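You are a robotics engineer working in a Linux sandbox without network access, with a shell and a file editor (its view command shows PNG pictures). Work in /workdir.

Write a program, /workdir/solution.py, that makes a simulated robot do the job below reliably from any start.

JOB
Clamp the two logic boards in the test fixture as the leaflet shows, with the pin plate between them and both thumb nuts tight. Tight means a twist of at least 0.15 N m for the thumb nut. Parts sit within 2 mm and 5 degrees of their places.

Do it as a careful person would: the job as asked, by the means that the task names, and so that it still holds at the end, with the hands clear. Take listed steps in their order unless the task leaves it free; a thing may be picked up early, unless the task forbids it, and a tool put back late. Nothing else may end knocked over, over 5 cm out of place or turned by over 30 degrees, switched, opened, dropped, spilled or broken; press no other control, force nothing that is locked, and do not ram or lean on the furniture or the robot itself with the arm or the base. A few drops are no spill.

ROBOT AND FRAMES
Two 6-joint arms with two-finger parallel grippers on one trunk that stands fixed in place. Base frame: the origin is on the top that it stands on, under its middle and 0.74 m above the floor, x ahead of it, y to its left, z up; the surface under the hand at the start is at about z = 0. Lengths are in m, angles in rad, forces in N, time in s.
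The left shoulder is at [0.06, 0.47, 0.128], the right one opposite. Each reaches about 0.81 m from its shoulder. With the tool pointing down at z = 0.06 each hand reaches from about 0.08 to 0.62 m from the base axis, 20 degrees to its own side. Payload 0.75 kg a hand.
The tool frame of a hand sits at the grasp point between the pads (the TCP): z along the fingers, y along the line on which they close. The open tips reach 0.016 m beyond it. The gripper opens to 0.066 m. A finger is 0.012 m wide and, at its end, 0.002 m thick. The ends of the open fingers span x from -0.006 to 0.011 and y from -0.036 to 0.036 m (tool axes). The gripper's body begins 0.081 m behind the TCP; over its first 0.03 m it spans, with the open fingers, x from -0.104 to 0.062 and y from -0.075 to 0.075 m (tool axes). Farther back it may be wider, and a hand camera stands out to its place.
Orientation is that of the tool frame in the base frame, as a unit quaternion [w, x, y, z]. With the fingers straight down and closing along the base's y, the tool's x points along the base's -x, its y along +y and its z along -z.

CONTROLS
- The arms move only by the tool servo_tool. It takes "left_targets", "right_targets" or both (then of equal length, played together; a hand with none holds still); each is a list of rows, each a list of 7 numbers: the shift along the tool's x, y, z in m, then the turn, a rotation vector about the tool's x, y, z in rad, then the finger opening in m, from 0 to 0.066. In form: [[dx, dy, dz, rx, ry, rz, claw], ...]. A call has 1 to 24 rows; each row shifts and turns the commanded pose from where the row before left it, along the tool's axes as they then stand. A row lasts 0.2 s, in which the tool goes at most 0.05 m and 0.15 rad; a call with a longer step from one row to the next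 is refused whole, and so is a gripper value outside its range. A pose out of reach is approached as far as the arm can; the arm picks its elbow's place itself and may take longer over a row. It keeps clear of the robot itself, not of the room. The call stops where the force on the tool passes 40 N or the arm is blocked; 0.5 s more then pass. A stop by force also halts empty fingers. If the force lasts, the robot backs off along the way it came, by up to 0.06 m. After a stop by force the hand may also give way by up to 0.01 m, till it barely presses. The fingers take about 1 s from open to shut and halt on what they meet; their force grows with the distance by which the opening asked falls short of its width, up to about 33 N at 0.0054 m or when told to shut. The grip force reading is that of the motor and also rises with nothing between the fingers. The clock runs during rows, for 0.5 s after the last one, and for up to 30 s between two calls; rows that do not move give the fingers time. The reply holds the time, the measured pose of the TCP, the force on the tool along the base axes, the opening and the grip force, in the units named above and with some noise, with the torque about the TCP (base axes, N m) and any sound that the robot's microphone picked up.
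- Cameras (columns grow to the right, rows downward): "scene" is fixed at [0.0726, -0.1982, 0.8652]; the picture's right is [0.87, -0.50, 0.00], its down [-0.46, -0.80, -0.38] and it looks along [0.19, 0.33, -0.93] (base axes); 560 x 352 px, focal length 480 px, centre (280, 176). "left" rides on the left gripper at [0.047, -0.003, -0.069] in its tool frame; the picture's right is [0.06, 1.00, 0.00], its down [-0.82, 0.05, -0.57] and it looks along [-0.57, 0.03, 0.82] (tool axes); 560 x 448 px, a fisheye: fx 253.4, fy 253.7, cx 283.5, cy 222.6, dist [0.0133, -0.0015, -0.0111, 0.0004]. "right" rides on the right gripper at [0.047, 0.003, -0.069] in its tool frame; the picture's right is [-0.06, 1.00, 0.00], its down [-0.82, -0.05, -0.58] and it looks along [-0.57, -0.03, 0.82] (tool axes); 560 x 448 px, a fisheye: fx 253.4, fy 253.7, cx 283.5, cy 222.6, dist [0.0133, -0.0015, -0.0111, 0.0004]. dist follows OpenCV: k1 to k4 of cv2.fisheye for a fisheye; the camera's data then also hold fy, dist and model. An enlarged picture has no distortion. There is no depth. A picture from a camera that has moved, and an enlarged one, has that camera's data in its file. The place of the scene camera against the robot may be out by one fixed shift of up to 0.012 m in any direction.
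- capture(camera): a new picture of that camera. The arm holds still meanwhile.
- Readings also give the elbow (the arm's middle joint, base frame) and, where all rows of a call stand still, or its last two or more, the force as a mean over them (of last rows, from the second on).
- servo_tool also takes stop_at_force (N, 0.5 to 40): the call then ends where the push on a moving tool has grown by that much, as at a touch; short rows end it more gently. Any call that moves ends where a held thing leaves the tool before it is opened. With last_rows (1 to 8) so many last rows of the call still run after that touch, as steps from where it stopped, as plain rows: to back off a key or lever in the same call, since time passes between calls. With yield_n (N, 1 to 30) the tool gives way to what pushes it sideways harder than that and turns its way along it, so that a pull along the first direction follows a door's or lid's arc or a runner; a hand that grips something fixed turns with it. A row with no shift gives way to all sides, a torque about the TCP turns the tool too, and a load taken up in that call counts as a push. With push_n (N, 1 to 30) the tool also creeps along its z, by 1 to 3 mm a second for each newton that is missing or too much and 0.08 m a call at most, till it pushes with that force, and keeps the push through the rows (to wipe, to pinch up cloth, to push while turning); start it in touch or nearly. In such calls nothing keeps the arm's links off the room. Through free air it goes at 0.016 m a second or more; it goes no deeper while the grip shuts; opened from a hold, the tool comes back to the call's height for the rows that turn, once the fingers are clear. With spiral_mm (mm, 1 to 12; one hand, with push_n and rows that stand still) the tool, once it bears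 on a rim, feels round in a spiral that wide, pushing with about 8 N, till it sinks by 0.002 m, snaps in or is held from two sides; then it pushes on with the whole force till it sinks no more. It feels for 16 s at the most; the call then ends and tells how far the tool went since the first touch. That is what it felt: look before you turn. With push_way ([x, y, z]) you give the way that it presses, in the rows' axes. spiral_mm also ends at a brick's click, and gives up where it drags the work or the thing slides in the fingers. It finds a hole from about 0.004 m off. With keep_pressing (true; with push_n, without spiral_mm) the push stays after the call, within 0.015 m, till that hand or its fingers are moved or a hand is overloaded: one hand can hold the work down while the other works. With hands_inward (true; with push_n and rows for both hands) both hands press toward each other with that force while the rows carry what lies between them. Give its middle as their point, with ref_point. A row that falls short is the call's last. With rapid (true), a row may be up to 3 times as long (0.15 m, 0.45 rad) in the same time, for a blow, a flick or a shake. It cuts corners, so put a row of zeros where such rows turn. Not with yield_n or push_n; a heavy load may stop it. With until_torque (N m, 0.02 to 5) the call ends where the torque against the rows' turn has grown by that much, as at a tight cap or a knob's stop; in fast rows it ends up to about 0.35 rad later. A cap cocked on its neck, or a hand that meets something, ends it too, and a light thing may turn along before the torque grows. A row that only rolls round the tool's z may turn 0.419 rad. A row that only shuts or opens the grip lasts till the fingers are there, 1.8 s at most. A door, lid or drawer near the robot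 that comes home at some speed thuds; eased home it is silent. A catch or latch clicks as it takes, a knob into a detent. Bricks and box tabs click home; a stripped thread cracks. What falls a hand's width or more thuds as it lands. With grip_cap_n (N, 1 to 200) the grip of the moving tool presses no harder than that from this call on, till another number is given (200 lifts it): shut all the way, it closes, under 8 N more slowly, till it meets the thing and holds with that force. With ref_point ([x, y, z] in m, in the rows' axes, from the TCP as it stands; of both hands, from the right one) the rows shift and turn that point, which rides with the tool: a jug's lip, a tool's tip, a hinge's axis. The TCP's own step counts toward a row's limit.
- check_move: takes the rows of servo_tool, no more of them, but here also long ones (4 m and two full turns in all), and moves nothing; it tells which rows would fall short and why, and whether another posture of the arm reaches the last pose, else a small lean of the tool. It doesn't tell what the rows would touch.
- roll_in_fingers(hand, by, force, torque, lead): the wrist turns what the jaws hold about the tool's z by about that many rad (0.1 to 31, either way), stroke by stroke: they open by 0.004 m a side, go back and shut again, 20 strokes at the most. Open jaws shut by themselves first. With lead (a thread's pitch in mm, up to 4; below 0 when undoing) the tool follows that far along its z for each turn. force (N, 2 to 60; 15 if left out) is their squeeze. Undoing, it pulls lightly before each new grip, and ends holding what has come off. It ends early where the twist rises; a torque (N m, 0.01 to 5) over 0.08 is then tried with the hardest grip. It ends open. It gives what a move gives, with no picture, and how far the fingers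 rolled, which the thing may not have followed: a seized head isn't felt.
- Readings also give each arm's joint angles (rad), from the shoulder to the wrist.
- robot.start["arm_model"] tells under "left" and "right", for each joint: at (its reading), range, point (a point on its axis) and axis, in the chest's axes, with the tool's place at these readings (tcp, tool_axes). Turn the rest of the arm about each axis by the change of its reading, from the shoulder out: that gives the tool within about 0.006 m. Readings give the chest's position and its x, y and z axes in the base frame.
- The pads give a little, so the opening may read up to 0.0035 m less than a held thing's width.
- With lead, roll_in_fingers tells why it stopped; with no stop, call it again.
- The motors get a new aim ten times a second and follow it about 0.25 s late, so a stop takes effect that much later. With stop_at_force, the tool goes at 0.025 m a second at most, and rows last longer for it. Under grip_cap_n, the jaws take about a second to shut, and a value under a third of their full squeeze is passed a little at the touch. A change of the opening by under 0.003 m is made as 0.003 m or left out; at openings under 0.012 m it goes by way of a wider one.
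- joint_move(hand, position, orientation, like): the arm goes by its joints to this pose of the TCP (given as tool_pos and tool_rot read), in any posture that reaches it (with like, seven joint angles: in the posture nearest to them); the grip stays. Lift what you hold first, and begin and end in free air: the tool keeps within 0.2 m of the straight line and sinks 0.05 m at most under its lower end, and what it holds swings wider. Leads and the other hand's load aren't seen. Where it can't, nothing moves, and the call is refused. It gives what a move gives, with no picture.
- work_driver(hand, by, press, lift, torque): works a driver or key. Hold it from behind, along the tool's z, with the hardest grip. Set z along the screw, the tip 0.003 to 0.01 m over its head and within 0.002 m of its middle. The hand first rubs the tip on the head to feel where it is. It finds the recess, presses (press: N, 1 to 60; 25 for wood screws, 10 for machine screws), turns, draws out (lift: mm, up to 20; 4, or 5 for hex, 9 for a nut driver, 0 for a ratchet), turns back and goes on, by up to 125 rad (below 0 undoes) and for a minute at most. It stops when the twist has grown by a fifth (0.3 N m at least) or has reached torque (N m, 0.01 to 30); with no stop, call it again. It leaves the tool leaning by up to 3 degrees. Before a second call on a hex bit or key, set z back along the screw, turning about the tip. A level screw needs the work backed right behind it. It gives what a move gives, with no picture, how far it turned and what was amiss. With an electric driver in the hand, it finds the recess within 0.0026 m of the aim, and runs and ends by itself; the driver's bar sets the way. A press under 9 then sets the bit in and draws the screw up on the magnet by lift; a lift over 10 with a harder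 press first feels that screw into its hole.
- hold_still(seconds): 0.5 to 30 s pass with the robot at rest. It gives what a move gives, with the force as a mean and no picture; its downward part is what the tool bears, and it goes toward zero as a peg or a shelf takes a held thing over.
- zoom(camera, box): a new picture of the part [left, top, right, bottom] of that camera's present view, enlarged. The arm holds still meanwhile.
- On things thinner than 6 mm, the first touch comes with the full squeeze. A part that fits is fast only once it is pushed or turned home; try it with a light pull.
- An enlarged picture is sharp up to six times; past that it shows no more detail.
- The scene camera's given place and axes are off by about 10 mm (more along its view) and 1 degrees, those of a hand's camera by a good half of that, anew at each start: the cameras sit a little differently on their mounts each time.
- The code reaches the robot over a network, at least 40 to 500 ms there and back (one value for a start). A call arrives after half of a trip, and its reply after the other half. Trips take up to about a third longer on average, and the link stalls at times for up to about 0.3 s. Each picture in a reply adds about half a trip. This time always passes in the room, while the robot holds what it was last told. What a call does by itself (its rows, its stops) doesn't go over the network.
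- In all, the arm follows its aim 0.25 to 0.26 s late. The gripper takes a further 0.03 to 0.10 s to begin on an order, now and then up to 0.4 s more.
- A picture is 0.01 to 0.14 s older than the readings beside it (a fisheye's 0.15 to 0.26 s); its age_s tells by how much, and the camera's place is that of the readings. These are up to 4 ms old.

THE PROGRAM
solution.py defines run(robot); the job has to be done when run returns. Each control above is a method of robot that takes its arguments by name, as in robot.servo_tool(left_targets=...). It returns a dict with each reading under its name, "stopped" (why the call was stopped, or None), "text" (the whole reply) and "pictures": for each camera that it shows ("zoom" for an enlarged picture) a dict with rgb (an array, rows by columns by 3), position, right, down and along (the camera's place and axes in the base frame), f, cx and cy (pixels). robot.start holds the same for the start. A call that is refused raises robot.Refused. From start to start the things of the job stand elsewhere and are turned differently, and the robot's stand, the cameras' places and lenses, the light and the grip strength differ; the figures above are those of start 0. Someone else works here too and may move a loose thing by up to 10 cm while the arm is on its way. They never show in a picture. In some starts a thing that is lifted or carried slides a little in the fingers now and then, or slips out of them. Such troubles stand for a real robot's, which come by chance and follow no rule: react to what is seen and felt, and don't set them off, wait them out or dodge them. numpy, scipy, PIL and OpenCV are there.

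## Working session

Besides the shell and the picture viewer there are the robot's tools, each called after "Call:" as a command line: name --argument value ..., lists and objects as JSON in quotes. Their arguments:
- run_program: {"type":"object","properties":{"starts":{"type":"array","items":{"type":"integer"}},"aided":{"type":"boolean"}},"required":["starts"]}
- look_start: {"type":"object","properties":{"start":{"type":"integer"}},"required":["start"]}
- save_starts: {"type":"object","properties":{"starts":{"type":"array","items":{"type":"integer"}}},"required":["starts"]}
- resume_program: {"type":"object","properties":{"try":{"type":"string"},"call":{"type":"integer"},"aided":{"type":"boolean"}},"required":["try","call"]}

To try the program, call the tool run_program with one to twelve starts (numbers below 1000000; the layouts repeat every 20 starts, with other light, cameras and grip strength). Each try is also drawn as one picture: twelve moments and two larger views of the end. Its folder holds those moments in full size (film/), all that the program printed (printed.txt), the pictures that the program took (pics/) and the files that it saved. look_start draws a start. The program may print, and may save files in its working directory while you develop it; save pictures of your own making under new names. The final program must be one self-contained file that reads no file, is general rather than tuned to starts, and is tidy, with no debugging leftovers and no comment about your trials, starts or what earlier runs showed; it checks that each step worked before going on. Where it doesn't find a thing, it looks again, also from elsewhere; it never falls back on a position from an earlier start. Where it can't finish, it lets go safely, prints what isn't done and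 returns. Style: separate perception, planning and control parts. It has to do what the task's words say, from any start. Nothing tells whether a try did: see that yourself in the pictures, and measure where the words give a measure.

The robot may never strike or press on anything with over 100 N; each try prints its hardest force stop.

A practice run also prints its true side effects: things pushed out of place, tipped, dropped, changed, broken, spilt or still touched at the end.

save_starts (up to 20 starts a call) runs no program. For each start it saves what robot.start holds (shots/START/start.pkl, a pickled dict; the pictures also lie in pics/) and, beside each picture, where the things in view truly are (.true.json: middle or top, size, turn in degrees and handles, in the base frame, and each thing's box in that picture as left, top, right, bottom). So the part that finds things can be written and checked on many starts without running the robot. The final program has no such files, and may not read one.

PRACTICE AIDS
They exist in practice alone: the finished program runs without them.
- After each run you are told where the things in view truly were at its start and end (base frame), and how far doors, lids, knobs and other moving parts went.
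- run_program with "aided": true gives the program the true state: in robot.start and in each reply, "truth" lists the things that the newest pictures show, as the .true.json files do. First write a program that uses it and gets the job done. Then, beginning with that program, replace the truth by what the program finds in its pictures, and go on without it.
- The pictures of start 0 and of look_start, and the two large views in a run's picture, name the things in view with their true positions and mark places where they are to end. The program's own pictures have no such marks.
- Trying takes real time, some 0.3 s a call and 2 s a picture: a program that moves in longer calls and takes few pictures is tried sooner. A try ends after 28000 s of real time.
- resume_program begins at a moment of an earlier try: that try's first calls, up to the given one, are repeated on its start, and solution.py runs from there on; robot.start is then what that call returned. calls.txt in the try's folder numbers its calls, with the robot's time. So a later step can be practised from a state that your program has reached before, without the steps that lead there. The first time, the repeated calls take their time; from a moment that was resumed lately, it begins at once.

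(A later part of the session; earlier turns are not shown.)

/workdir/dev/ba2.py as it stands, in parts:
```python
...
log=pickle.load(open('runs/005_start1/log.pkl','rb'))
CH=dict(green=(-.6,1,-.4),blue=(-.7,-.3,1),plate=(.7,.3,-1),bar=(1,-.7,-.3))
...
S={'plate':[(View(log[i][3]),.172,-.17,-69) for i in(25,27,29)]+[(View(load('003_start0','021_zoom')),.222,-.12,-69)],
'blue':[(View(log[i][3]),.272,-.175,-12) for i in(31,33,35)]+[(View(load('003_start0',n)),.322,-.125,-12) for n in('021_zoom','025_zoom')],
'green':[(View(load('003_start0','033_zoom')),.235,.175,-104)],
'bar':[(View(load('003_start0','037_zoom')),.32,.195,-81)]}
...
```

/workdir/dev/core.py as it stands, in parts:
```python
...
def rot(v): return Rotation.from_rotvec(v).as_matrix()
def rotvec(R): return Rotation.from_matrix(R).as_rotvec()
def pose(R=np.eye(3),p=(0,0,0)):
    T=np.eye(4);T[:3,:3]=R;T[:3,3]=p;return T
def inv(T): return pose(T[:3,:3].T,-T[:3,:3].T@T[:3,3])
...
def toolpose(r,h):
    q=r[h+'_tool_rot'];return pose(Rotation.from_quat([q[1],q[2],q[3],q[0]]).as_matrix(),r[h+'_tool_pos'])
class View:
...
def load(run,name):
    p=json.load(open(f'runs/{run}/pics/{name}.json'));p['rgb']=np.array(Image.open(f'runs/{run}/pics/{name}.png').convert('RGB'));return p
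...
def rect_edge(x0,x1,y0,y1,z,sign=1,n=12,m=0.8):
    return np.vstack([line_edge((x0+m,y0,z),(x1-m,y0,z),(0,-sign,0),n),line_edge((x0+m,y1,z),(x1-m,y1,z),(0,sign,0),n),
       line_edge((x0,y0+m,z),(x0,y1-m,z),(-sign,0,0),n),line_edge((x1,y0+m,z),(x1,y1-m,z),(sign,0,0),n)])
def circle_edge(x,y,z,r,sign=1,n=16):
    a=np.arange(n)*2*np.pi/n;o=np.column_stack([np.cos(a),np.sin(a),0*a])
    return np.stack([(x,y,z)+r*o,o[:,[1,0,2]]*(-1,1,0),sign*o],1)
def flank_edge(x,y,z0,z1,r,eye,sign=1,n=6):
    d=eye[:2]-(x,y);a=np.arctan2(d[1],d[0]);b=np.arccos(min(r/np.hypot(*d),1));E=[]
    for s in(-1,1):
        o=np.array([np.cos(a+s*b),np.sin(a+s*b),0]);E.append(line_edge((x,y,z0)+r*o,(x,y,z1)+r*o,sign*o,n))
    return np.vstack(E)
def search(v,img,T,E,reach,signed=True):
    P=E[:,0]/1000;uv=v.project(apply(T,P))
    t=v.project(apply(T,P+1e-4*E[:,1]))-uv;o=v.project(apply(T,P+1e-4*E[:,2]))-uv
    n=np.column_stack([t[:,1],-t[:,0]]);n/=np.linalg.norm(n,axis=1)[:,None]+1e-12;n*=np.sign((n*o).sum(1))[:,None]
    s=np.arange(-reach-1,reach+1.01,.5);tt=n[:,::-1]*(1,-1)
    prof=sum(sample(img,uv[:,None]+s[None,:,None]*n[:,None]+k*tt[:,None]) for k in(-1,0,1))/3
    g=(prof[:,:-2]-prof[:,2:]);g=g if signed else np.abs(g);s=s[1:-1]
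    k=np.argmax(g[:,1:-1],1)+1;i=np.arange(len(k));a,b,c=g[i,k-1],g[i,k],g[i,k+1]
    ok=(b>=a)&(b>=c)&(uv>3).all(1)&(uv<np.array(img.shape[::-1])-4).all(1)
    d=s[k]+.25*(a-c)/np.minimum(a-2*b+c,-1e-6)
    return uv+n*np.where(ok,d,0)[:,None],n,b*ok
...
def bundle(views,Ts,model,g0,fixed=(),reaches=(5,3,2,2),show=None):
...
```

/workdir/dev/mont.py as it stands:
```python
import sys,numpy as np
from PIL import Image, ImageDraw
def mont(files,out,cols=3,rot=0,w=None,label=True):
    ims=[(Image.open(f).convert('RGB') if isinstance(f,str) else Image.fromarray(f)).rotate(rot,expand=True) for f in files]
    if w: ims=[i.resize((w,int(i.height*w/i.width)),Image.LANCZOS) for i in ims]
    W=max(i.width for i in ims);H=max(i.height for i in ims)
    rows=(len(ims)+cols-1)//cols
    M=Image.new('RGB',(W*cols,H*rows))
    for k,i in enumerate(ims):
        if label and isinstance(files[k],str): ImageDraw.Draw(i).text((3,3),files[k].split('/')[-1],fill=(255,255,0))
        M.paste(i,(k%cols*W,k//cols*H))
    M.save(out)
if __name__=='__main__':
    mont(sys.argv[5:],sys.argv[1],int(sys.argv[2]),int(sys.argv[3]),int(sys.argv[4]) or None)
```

View /workdir/pics/a.png

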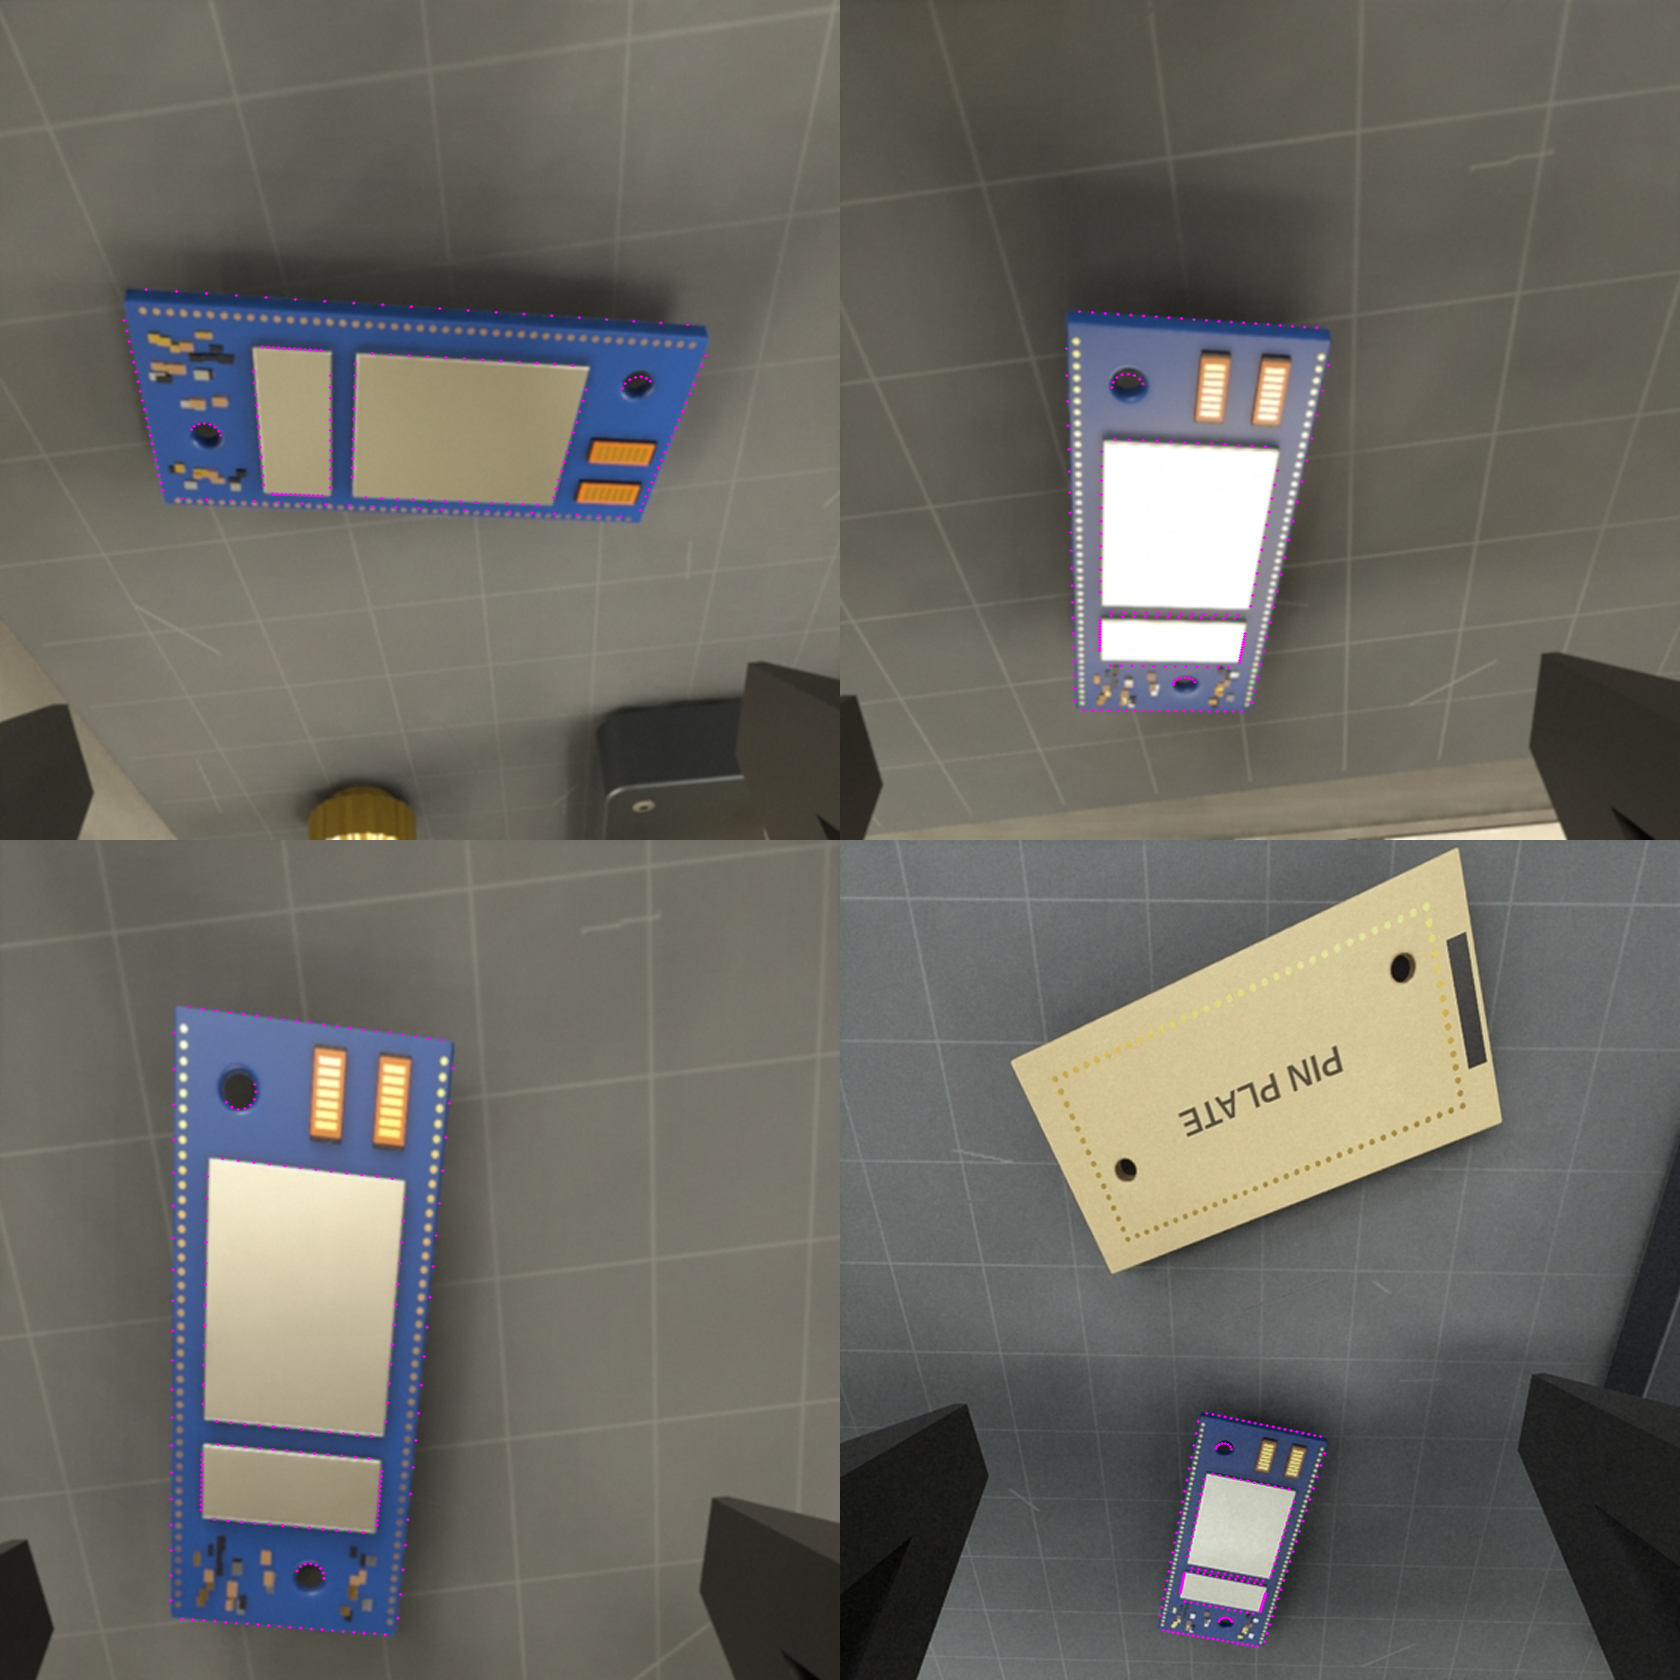

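```bash
cd /workdir; cat > dev/ba6.py <<'EOF'
import sys;sys.path.insert(0,'dev')
from core import *
from ba2 import S,CH,log
P=pickle.load(open('dev/partposes.pkl','rb'))
def rim(E,E0,eye,foot,sgn=1):
    f=sgn*((eye-E0[:,0])*E0[:,2]).sum(1)>0;E=E.copy()
    if foot is None: return E[~f]
    E[f,0,2]=foot;return E
def blue(g,eye):
    c=np.array(CH['blue']);L=np.ones(3)/3
    return [(rim(rect_edge(-34,34,-g['b'],g['b'],g['t'],n=20),rect_edge(-34,34,-15,15,0,n=20),eye,0),c+.25*L,True,4),
     (rect_edge(g['x0'],g['x1'],-g['sy'],g['sy'],g['h']),.6*L-c,True,4),
     (rect_edge(g['x2'],g['x3'],-g['sy'],g['sy'],g['h']),.6*L-c,True,4),
     (rim(circle_edge(g['h1x'],g['h1y'],g['t']-g['d'],g['r'],-1),circle_edge(-27,-8,0,2,-1),eye,None),c+.25*L,True,4),
     (rim(circle_edge(g['h2x'],g['h2y'],g['t']-g['d'],g['r'],-1),circle_edge(27,3,0,2,-1),eye,None),c+.25*L,True,4)]
g,Ts=bundle([s[0] for s in S['blue'][:4]],P['blue'][:4],blue,dict(b=15,t=2.6,d=0,h=3.8,x0=-20,x1=8,x2=11,x3=20,sy=11,h1x=-27,h1y=-8,h2x=27,h2y=3,r=2),reaches=(8,6,4,3,2,2))
# nut
views=[View(log[i][3]) for i in(37,39,41)];Ts=[]
for v,c,r in zip(views,((262,221),(185,381),(142,350)),(121,110,126)):
    d=np.r_[(np.array(c)+.5-v.c)/v.f,1];p=d*v.f[0]*.0128/r*(np.hypot(1,d[0]));R=v.pose[:3,:3].T@rot(np.radians([3,2.3,-2.5])).T
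    Ts.append(pose(R,p-R[:,2]*.016))
def nut(g,eye):
    sil=circle_edge(0,0,g['zt'],g['r'],1,96);sil=rim(sil,circle_edge(0,0,0,13,1,96),eye,None)
    e0=circle_edge(0,0,0,13,1,96);low=circle_edge(0,0,g['zb'],g['r'],1,96)[((eye-e0[:,0])*e0[:,2]).sum(1)>3]
    return [(sil,(.35,.6,-.8),True,3),(low,(.35,.6,-.8),True,2),(circle_edge(0,0,16,g['hr'],-1,32),(.5,.5,0),True,4),(flank_edge(0,0,3,13,g['fr'],eye,n=10),(.35,.6,-.8),True,2)]
g,Ts=bundle(views,Ts,nut,dict(zt=15,zb=1,r=12.65,hr=3.2,fr=12.9),fixed=('r','zb','zt','fr','hr'),reaches=(20,15,10,8))
g,Ts=bundle(views,Ts,nut,g,fixed=('r',),reaches=(8,8,8,8),show=4)
for v,T in zip(views,Ts): print(np.degrees(np.cross((v.pose@T)[:3,2],[0,0,1])).round(1),((v.pose@T)[:3,3]*1000).round(1))
EOF
time python3 dev/ba6.py
```

```text
{'b': 15.01, 't': 2.0, 'd': 0.17, 'h': 3.16, 'x0': -20.02, 'x1': 8.13, 'x2': 10.93, 'x3': 20.13, 'sy': 11.0, 'h1x': -27.01, 'h1y': -8.0, 'h2x': 26.97, 'h2y': 2.97, 'r': 1.84} median px 0.09 776Traceback (most recent call last):
  File "/workdir/dev/ba6.py", line 26, in <module>
    g,Ts=bundle(views,Ts,nut,dict(zt=15,zb=1,r=12.65,hr=3.2,fr=12.9),fixed=('r','zb','zt','fr','hr'),reaches=(20,15,10,8))
         ~~~~~~^^^^^^^^^^^^^^^^^^^^^^^^^^^^^^^^^^^^^^^^^^^^^^^^^^^^^^^^^^^^^^^^^^^^^^^^^^^^^^^^^^^^^^^^^^^^^^^^^^^^^^^^^^^
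  File "/workdir/dev/core.py", line 74, in bundle
    m=[search(v,chan(v,w),T,E,reach,sg)+(np.full(len(E),thr),) for E,w,sg,thr in model(g,eye)]
       ~~~~~~^^^^^^^^^^^^^^^^^^^^^^^^^^
  File "/workdir/dev/core.py", line 58, in search
    prof=sum(sample(img,uv[:,None]+s[None,:,None]*n[:,None]+k*tt[:,None]) for k in(-1,0,1))/3
         ~~~^^^^^^^^^^^^^^^^^^^^^^^^^^^^^^^^^^^^^^^^^^^^^^^^^^^^^^^^^^^^^^^^^^^^^^^^^^^^^^^
  File "/workdir/dev/core.py", line 58, in <genexpr>
    prof=sum(sample(img,uv[:,None]+s[None,:,None]*n[:,None]+k*tt[:,None]) for k in(-1,0,1))/3
             ~~~~~~^^^^^^^^^^^^^^^^^^^^^^^^^^^^^^^^^^^^^^^^^^^^^^^^^^^^^^
  File "/workdir/dev/core.py", line 29, in sample
    def sample(img,uv): return cv2.remap(img,uv[...,0].astype(np.float32),uv[...,1].astype(np.float32),cv2.INTER_CUBIC,borderMode=cv2.BORDER_REPLICATE)
                               ~~~~~~~~~^^^^^^^^^^^^^^^^^^^^^^^^^^^^^^^^^^^^^^^^^^^^^^^^^^^^^^^^^^^^^^^^^^^^^^^^^^^^^^^^^^^^^^^^^^^^^^^^^^^^^^^^^^^^^^^
cv2.error: OpenCV(4.12.0) /io/opencv/modules/imgproc/src/imgwarp.cpp:1703: error: (-215:Assertion failed) !_map1.empty() in function 'remap'


real	0m1.818s
user	0m2.947s
sys	0m0.072s
```

```bash
cd /workdir; sed -i 's/^def search(v,img,T,E,reach,signed=True):/&\n    if not len(E): return np.zeros((0,2)),np.zeros((0,2)),np.zeros(0)/' dev/core.py; python3 dev/ba6.py
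```

```text
{'b': 15.01, 't': 2.0, 'd': 0.17, 'h': 3.16, 'x0': -20.02, 'x1': 8.13, 'x2': 10.93, 'x3': 20.13, 'sy': 11.0, 'h1x': -27.01, 'h1y': -8.0, 'h2x': 26.97, 'h2y': 2.97, 'r': 1.84} median px 0.09 776
{'zt': 15.0, 'zb': 1.0, 'r': 12.65, 'hr': 3.2, 'fr': 12.9} median px 1.032 368
{'zt': 15.07, 'zb': 4.82, 'r': 12.65, 'hr': 3.33, 'fr': 12.94} median px 0.661 439
[ 2.6  1.7 -0. ] [303.  -64.3  -4.4]
[ 4.   2.8 -0. ] [312.8 -72.1   3.4]
[ 2.3  4.2 -0. ] [304.7 -75.   -2.1]
```

View /workdir/pics/a.png

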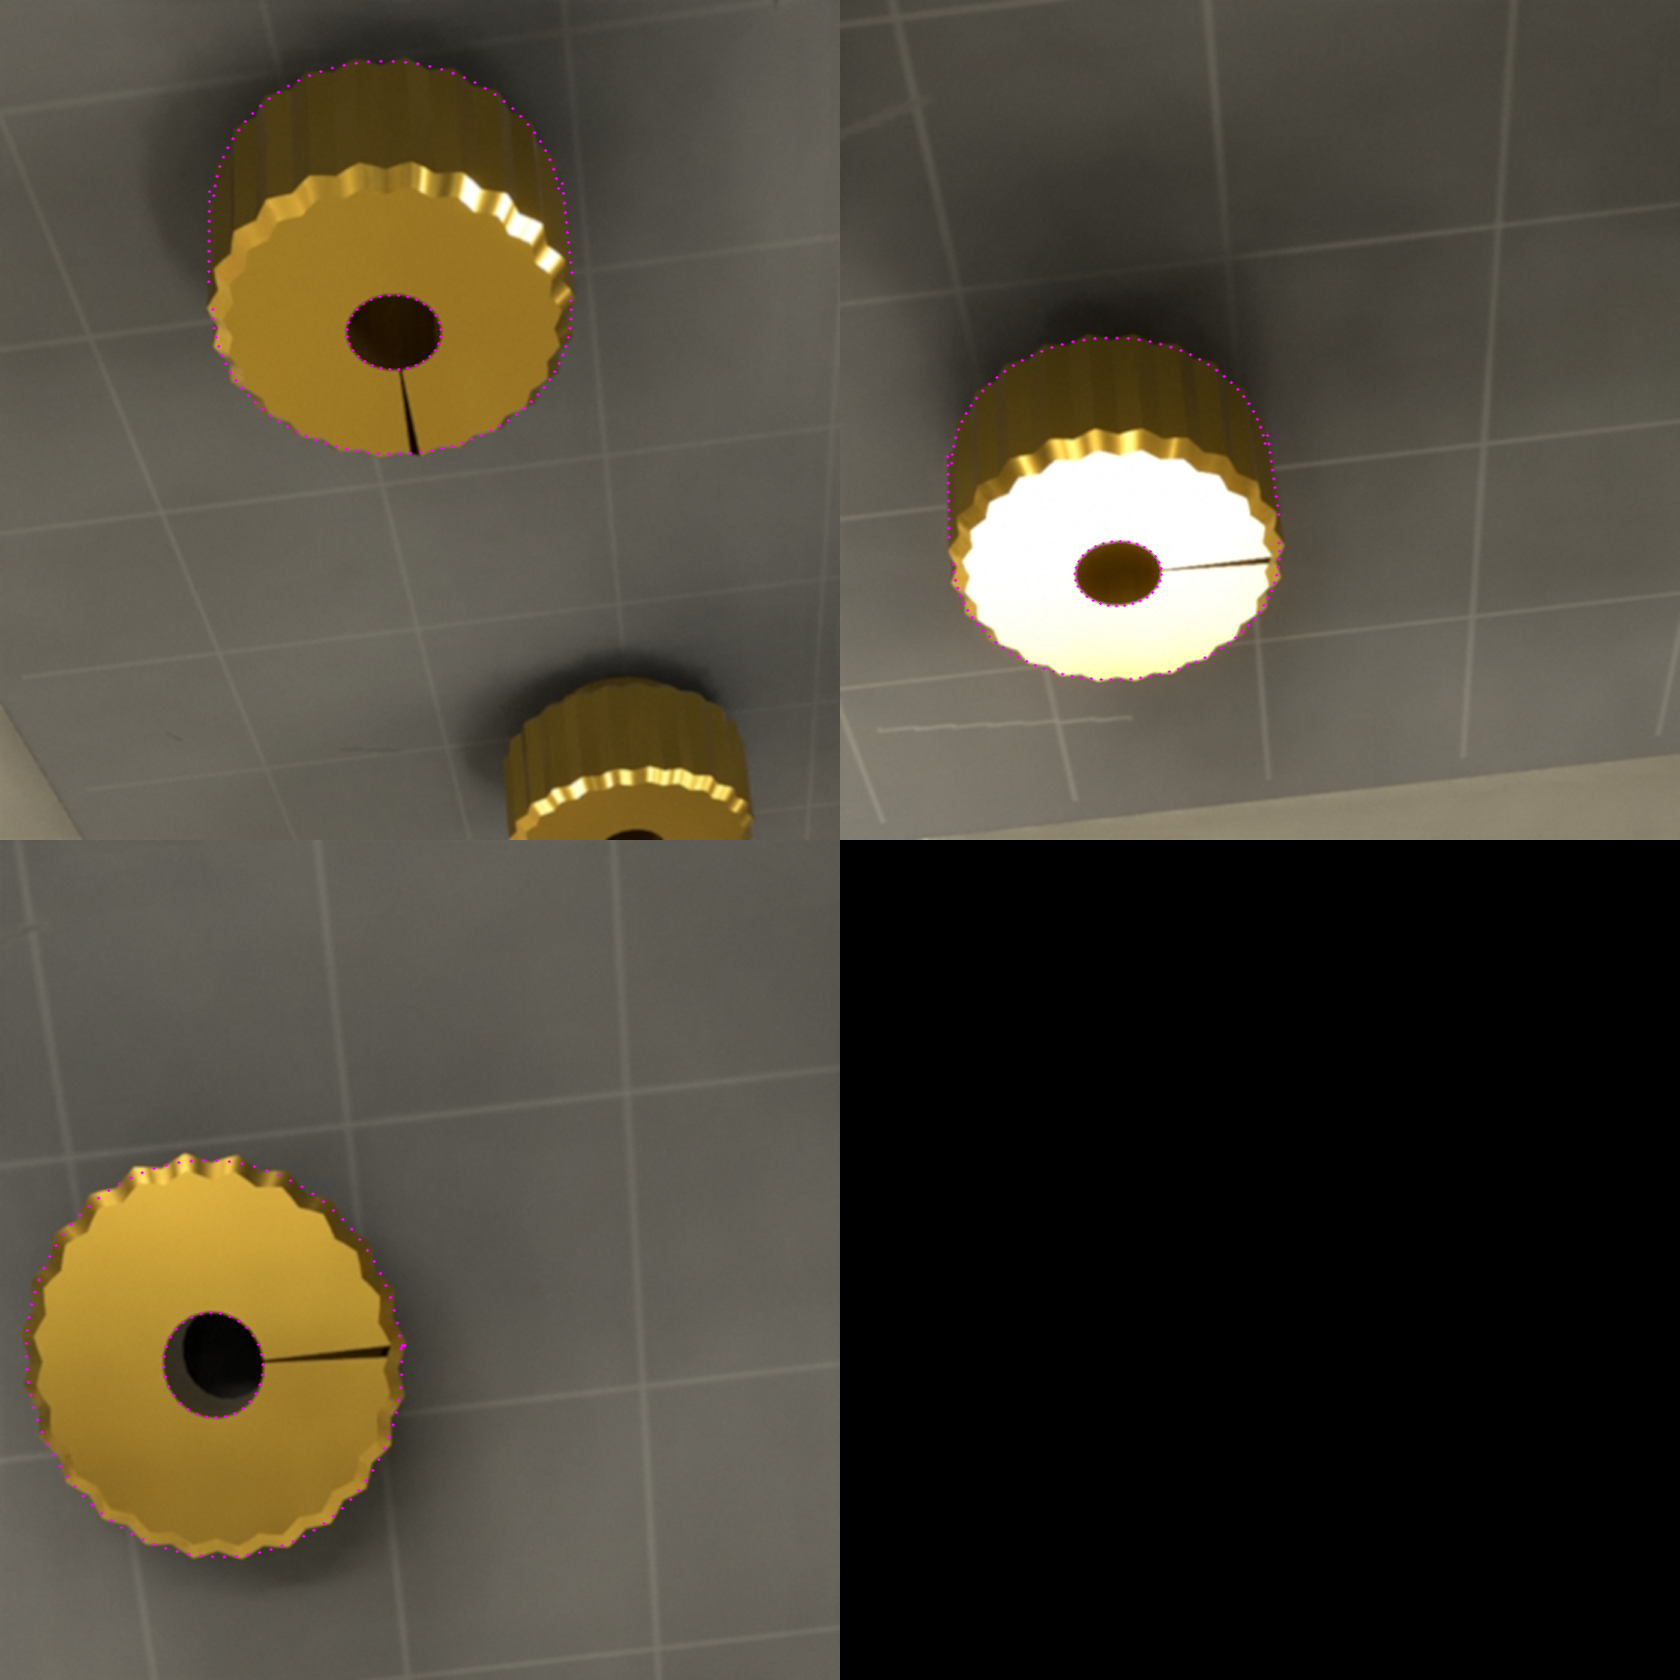

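```bash
cd /workdir; cat > src/00_head.py <<'EOF'
"""Clamps two logic boards and the pin plate in the test fixture and tightens both thumb nuts.

The file has five parts: geometry, perception, planning, control and the job itself.
Poses are 4 x 4 matrices. A thing's own frame lies in the middle of its underside, x along
its length (ports at -x) and z up. Lengths are in m unless multiplied by MM.
"""
from dataclasses import dataclass

import cv2
import numpy as np
from scipy.spatial.transform import Rotation

MM = 1e-3
DEG = np.pi / 180


# ======================================================================================
# Geometry
# ======================================================================================

def rotation(vector):
    return Rotation.from_rotvec(vector).as_matrix()


def rotation_vector(matrix):
    return Rotation.from_matrix(matrix).as_rotvec()


def pose(turn=np.eye(3), place=(0, 0, 0)):
    result = np.eye(4)
    result[:3, :3], result[:3, 3] = turn, place
    return result


def flat(x=0.0, y=0.0, z=0.0, yaw=0.0):
    """A level pose."""
    return pose(rotation([0, 0, yaw]), (x, y, z))


def inverse(frame):
    return pose(frame[:3, :3].T, -frame[:3, :3].T @ frame[:3, 3])


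def transform(frame, points):
    return np.asarray(points) @ frame[:3, :3].T + frame[:3, 3]


def nudge(step):
    """The pose made of a shift and a rotation vector."""
    return pose(rotation(step[3:]), step[:3])


def difference(start, end):
    """The shift and rotation vector that lead from one pose to another, in the first one's axes."""
    change = inverse(start) @ end
    return np.r_[change[:3, 3], rotation_vector(change[:3, :3])]


def yaw_of(frame):
    return np.arctan2(frame[1, 0], frame[0, 0])


def tilt_of(frame):
    return np.arccos(np.clip(frame[2, 2], -1, 1))


def levelled(frame):
    return flat(*frame[:3, 3], yaw_of(frame))


def wrap(angle, period=2 * np.pi):
    return (angle + period / 2) % period - period / 2


EOF
cat > dev/kin.py <<'EOF'
import sys;sys.path.insert(0,'dev')
from core import *
np.set_printoptions(suppress=True,linewidth=170,precision=2)
def FK(m,q):
    T=np.eye(4)
    for a,p,w,at in zip(q,m['point'],m['axis'],m['at']):
        w=np.array(w);p=np.array(p)
        if not w.any(): continue
        R=rot(w/np.linalg.norm(w)*(a-at));T=T@pose(R,p-R@p)
    return pose(p=(0,0,.128))@T@pose(Rotation.from_matrix(np.array(m['tool_axes']).T).as_matrix(),m['tcp'])
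if __name__=='__main__':
    log=pickle.load(open('runs/005_start1/log.pkl','rb'));d=pickle.load(open('shots/1/start.pkl','rb'))
    for t,h,r,p in log[0:44:4]:
        A=FK(d['arm_model'][h],r[h+'_joint angles']);B=toolpose(r,h);C=inv(B)@View(p).pose
        print(t,h,(A[:3,3]-B[:3,3])*1000,np.degrees(rotvec(A[:3,:3]@B[:3,:3].T)),C[:3,3]*1000,rotvec(C[:3,:3])*1000)
EOF
python3 dev/kin.py
```

```text
fing0.066 right [ 0.12 -0.07 -0.17] [-0.03  0.07 -0.16] [ 47.28   1.19 -68.48] [-466.94 -499.04 1575.97]
fing0.0 right [-0.08 -0.14 -0.14] [-0.06  0.    0.01] [ 47.76   1.13 -68.29] [-467.26 -499.37 1574.98]
fing0.03 left [-0.26  0.27 -0.25] [ 0.04  0.06 -0.01] [ 47.44  -2.9  -69.21] [-488.88 -462.22 1459.74]
fix right [-0.26 -0.17 -0.4 ] [-0.09 -0.08  0.1 ] [ 47.65   1.47 -68.44] [-468.88 -500.38 1574.43]
fix right [ 0.48 -0.51 -0.57] [-0.09  0.03 -0.14] [ 48.32   2.04 -69.01] [-467.47 -497.31 1576.02]
fix right [-0.04 -0.04 -0.17] [-0.06  0.07  0.12] [ 48.71   2.95 -68.43] [-469.37 -495.6  1573.8 ]
plate right [-0.02  0.16 -0.03] [ 0.03 -0.04  0.11] [ 48.63   3.38 -68.92] [-469.61 -497.24 1574.61]
plate right [-0.24  0.22 -0.3 ] [-0.05  0.13  0.08] [ 47.22   1.61 -68.58] [-466.   -497.34 1574.59]
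blue right [-0.11  0.34  0.18] [0.14 0.04 0.04] [ 47.5    1.14 -68.55] [-467.96 -497.04 1574.77]
nut right [ 0.03  0.22 -0.04] [-0.01 -0.03 -0.1 ] [ 48.31   3.08 -69.33] [-467.02 -498.59 1575.72]
nut right [-0.42  0.16 -0.02] [ 0.01  0.06 -0.07] [ 47.63   1.54 -68.33] [-467.5  -497.88 1575.59]
```

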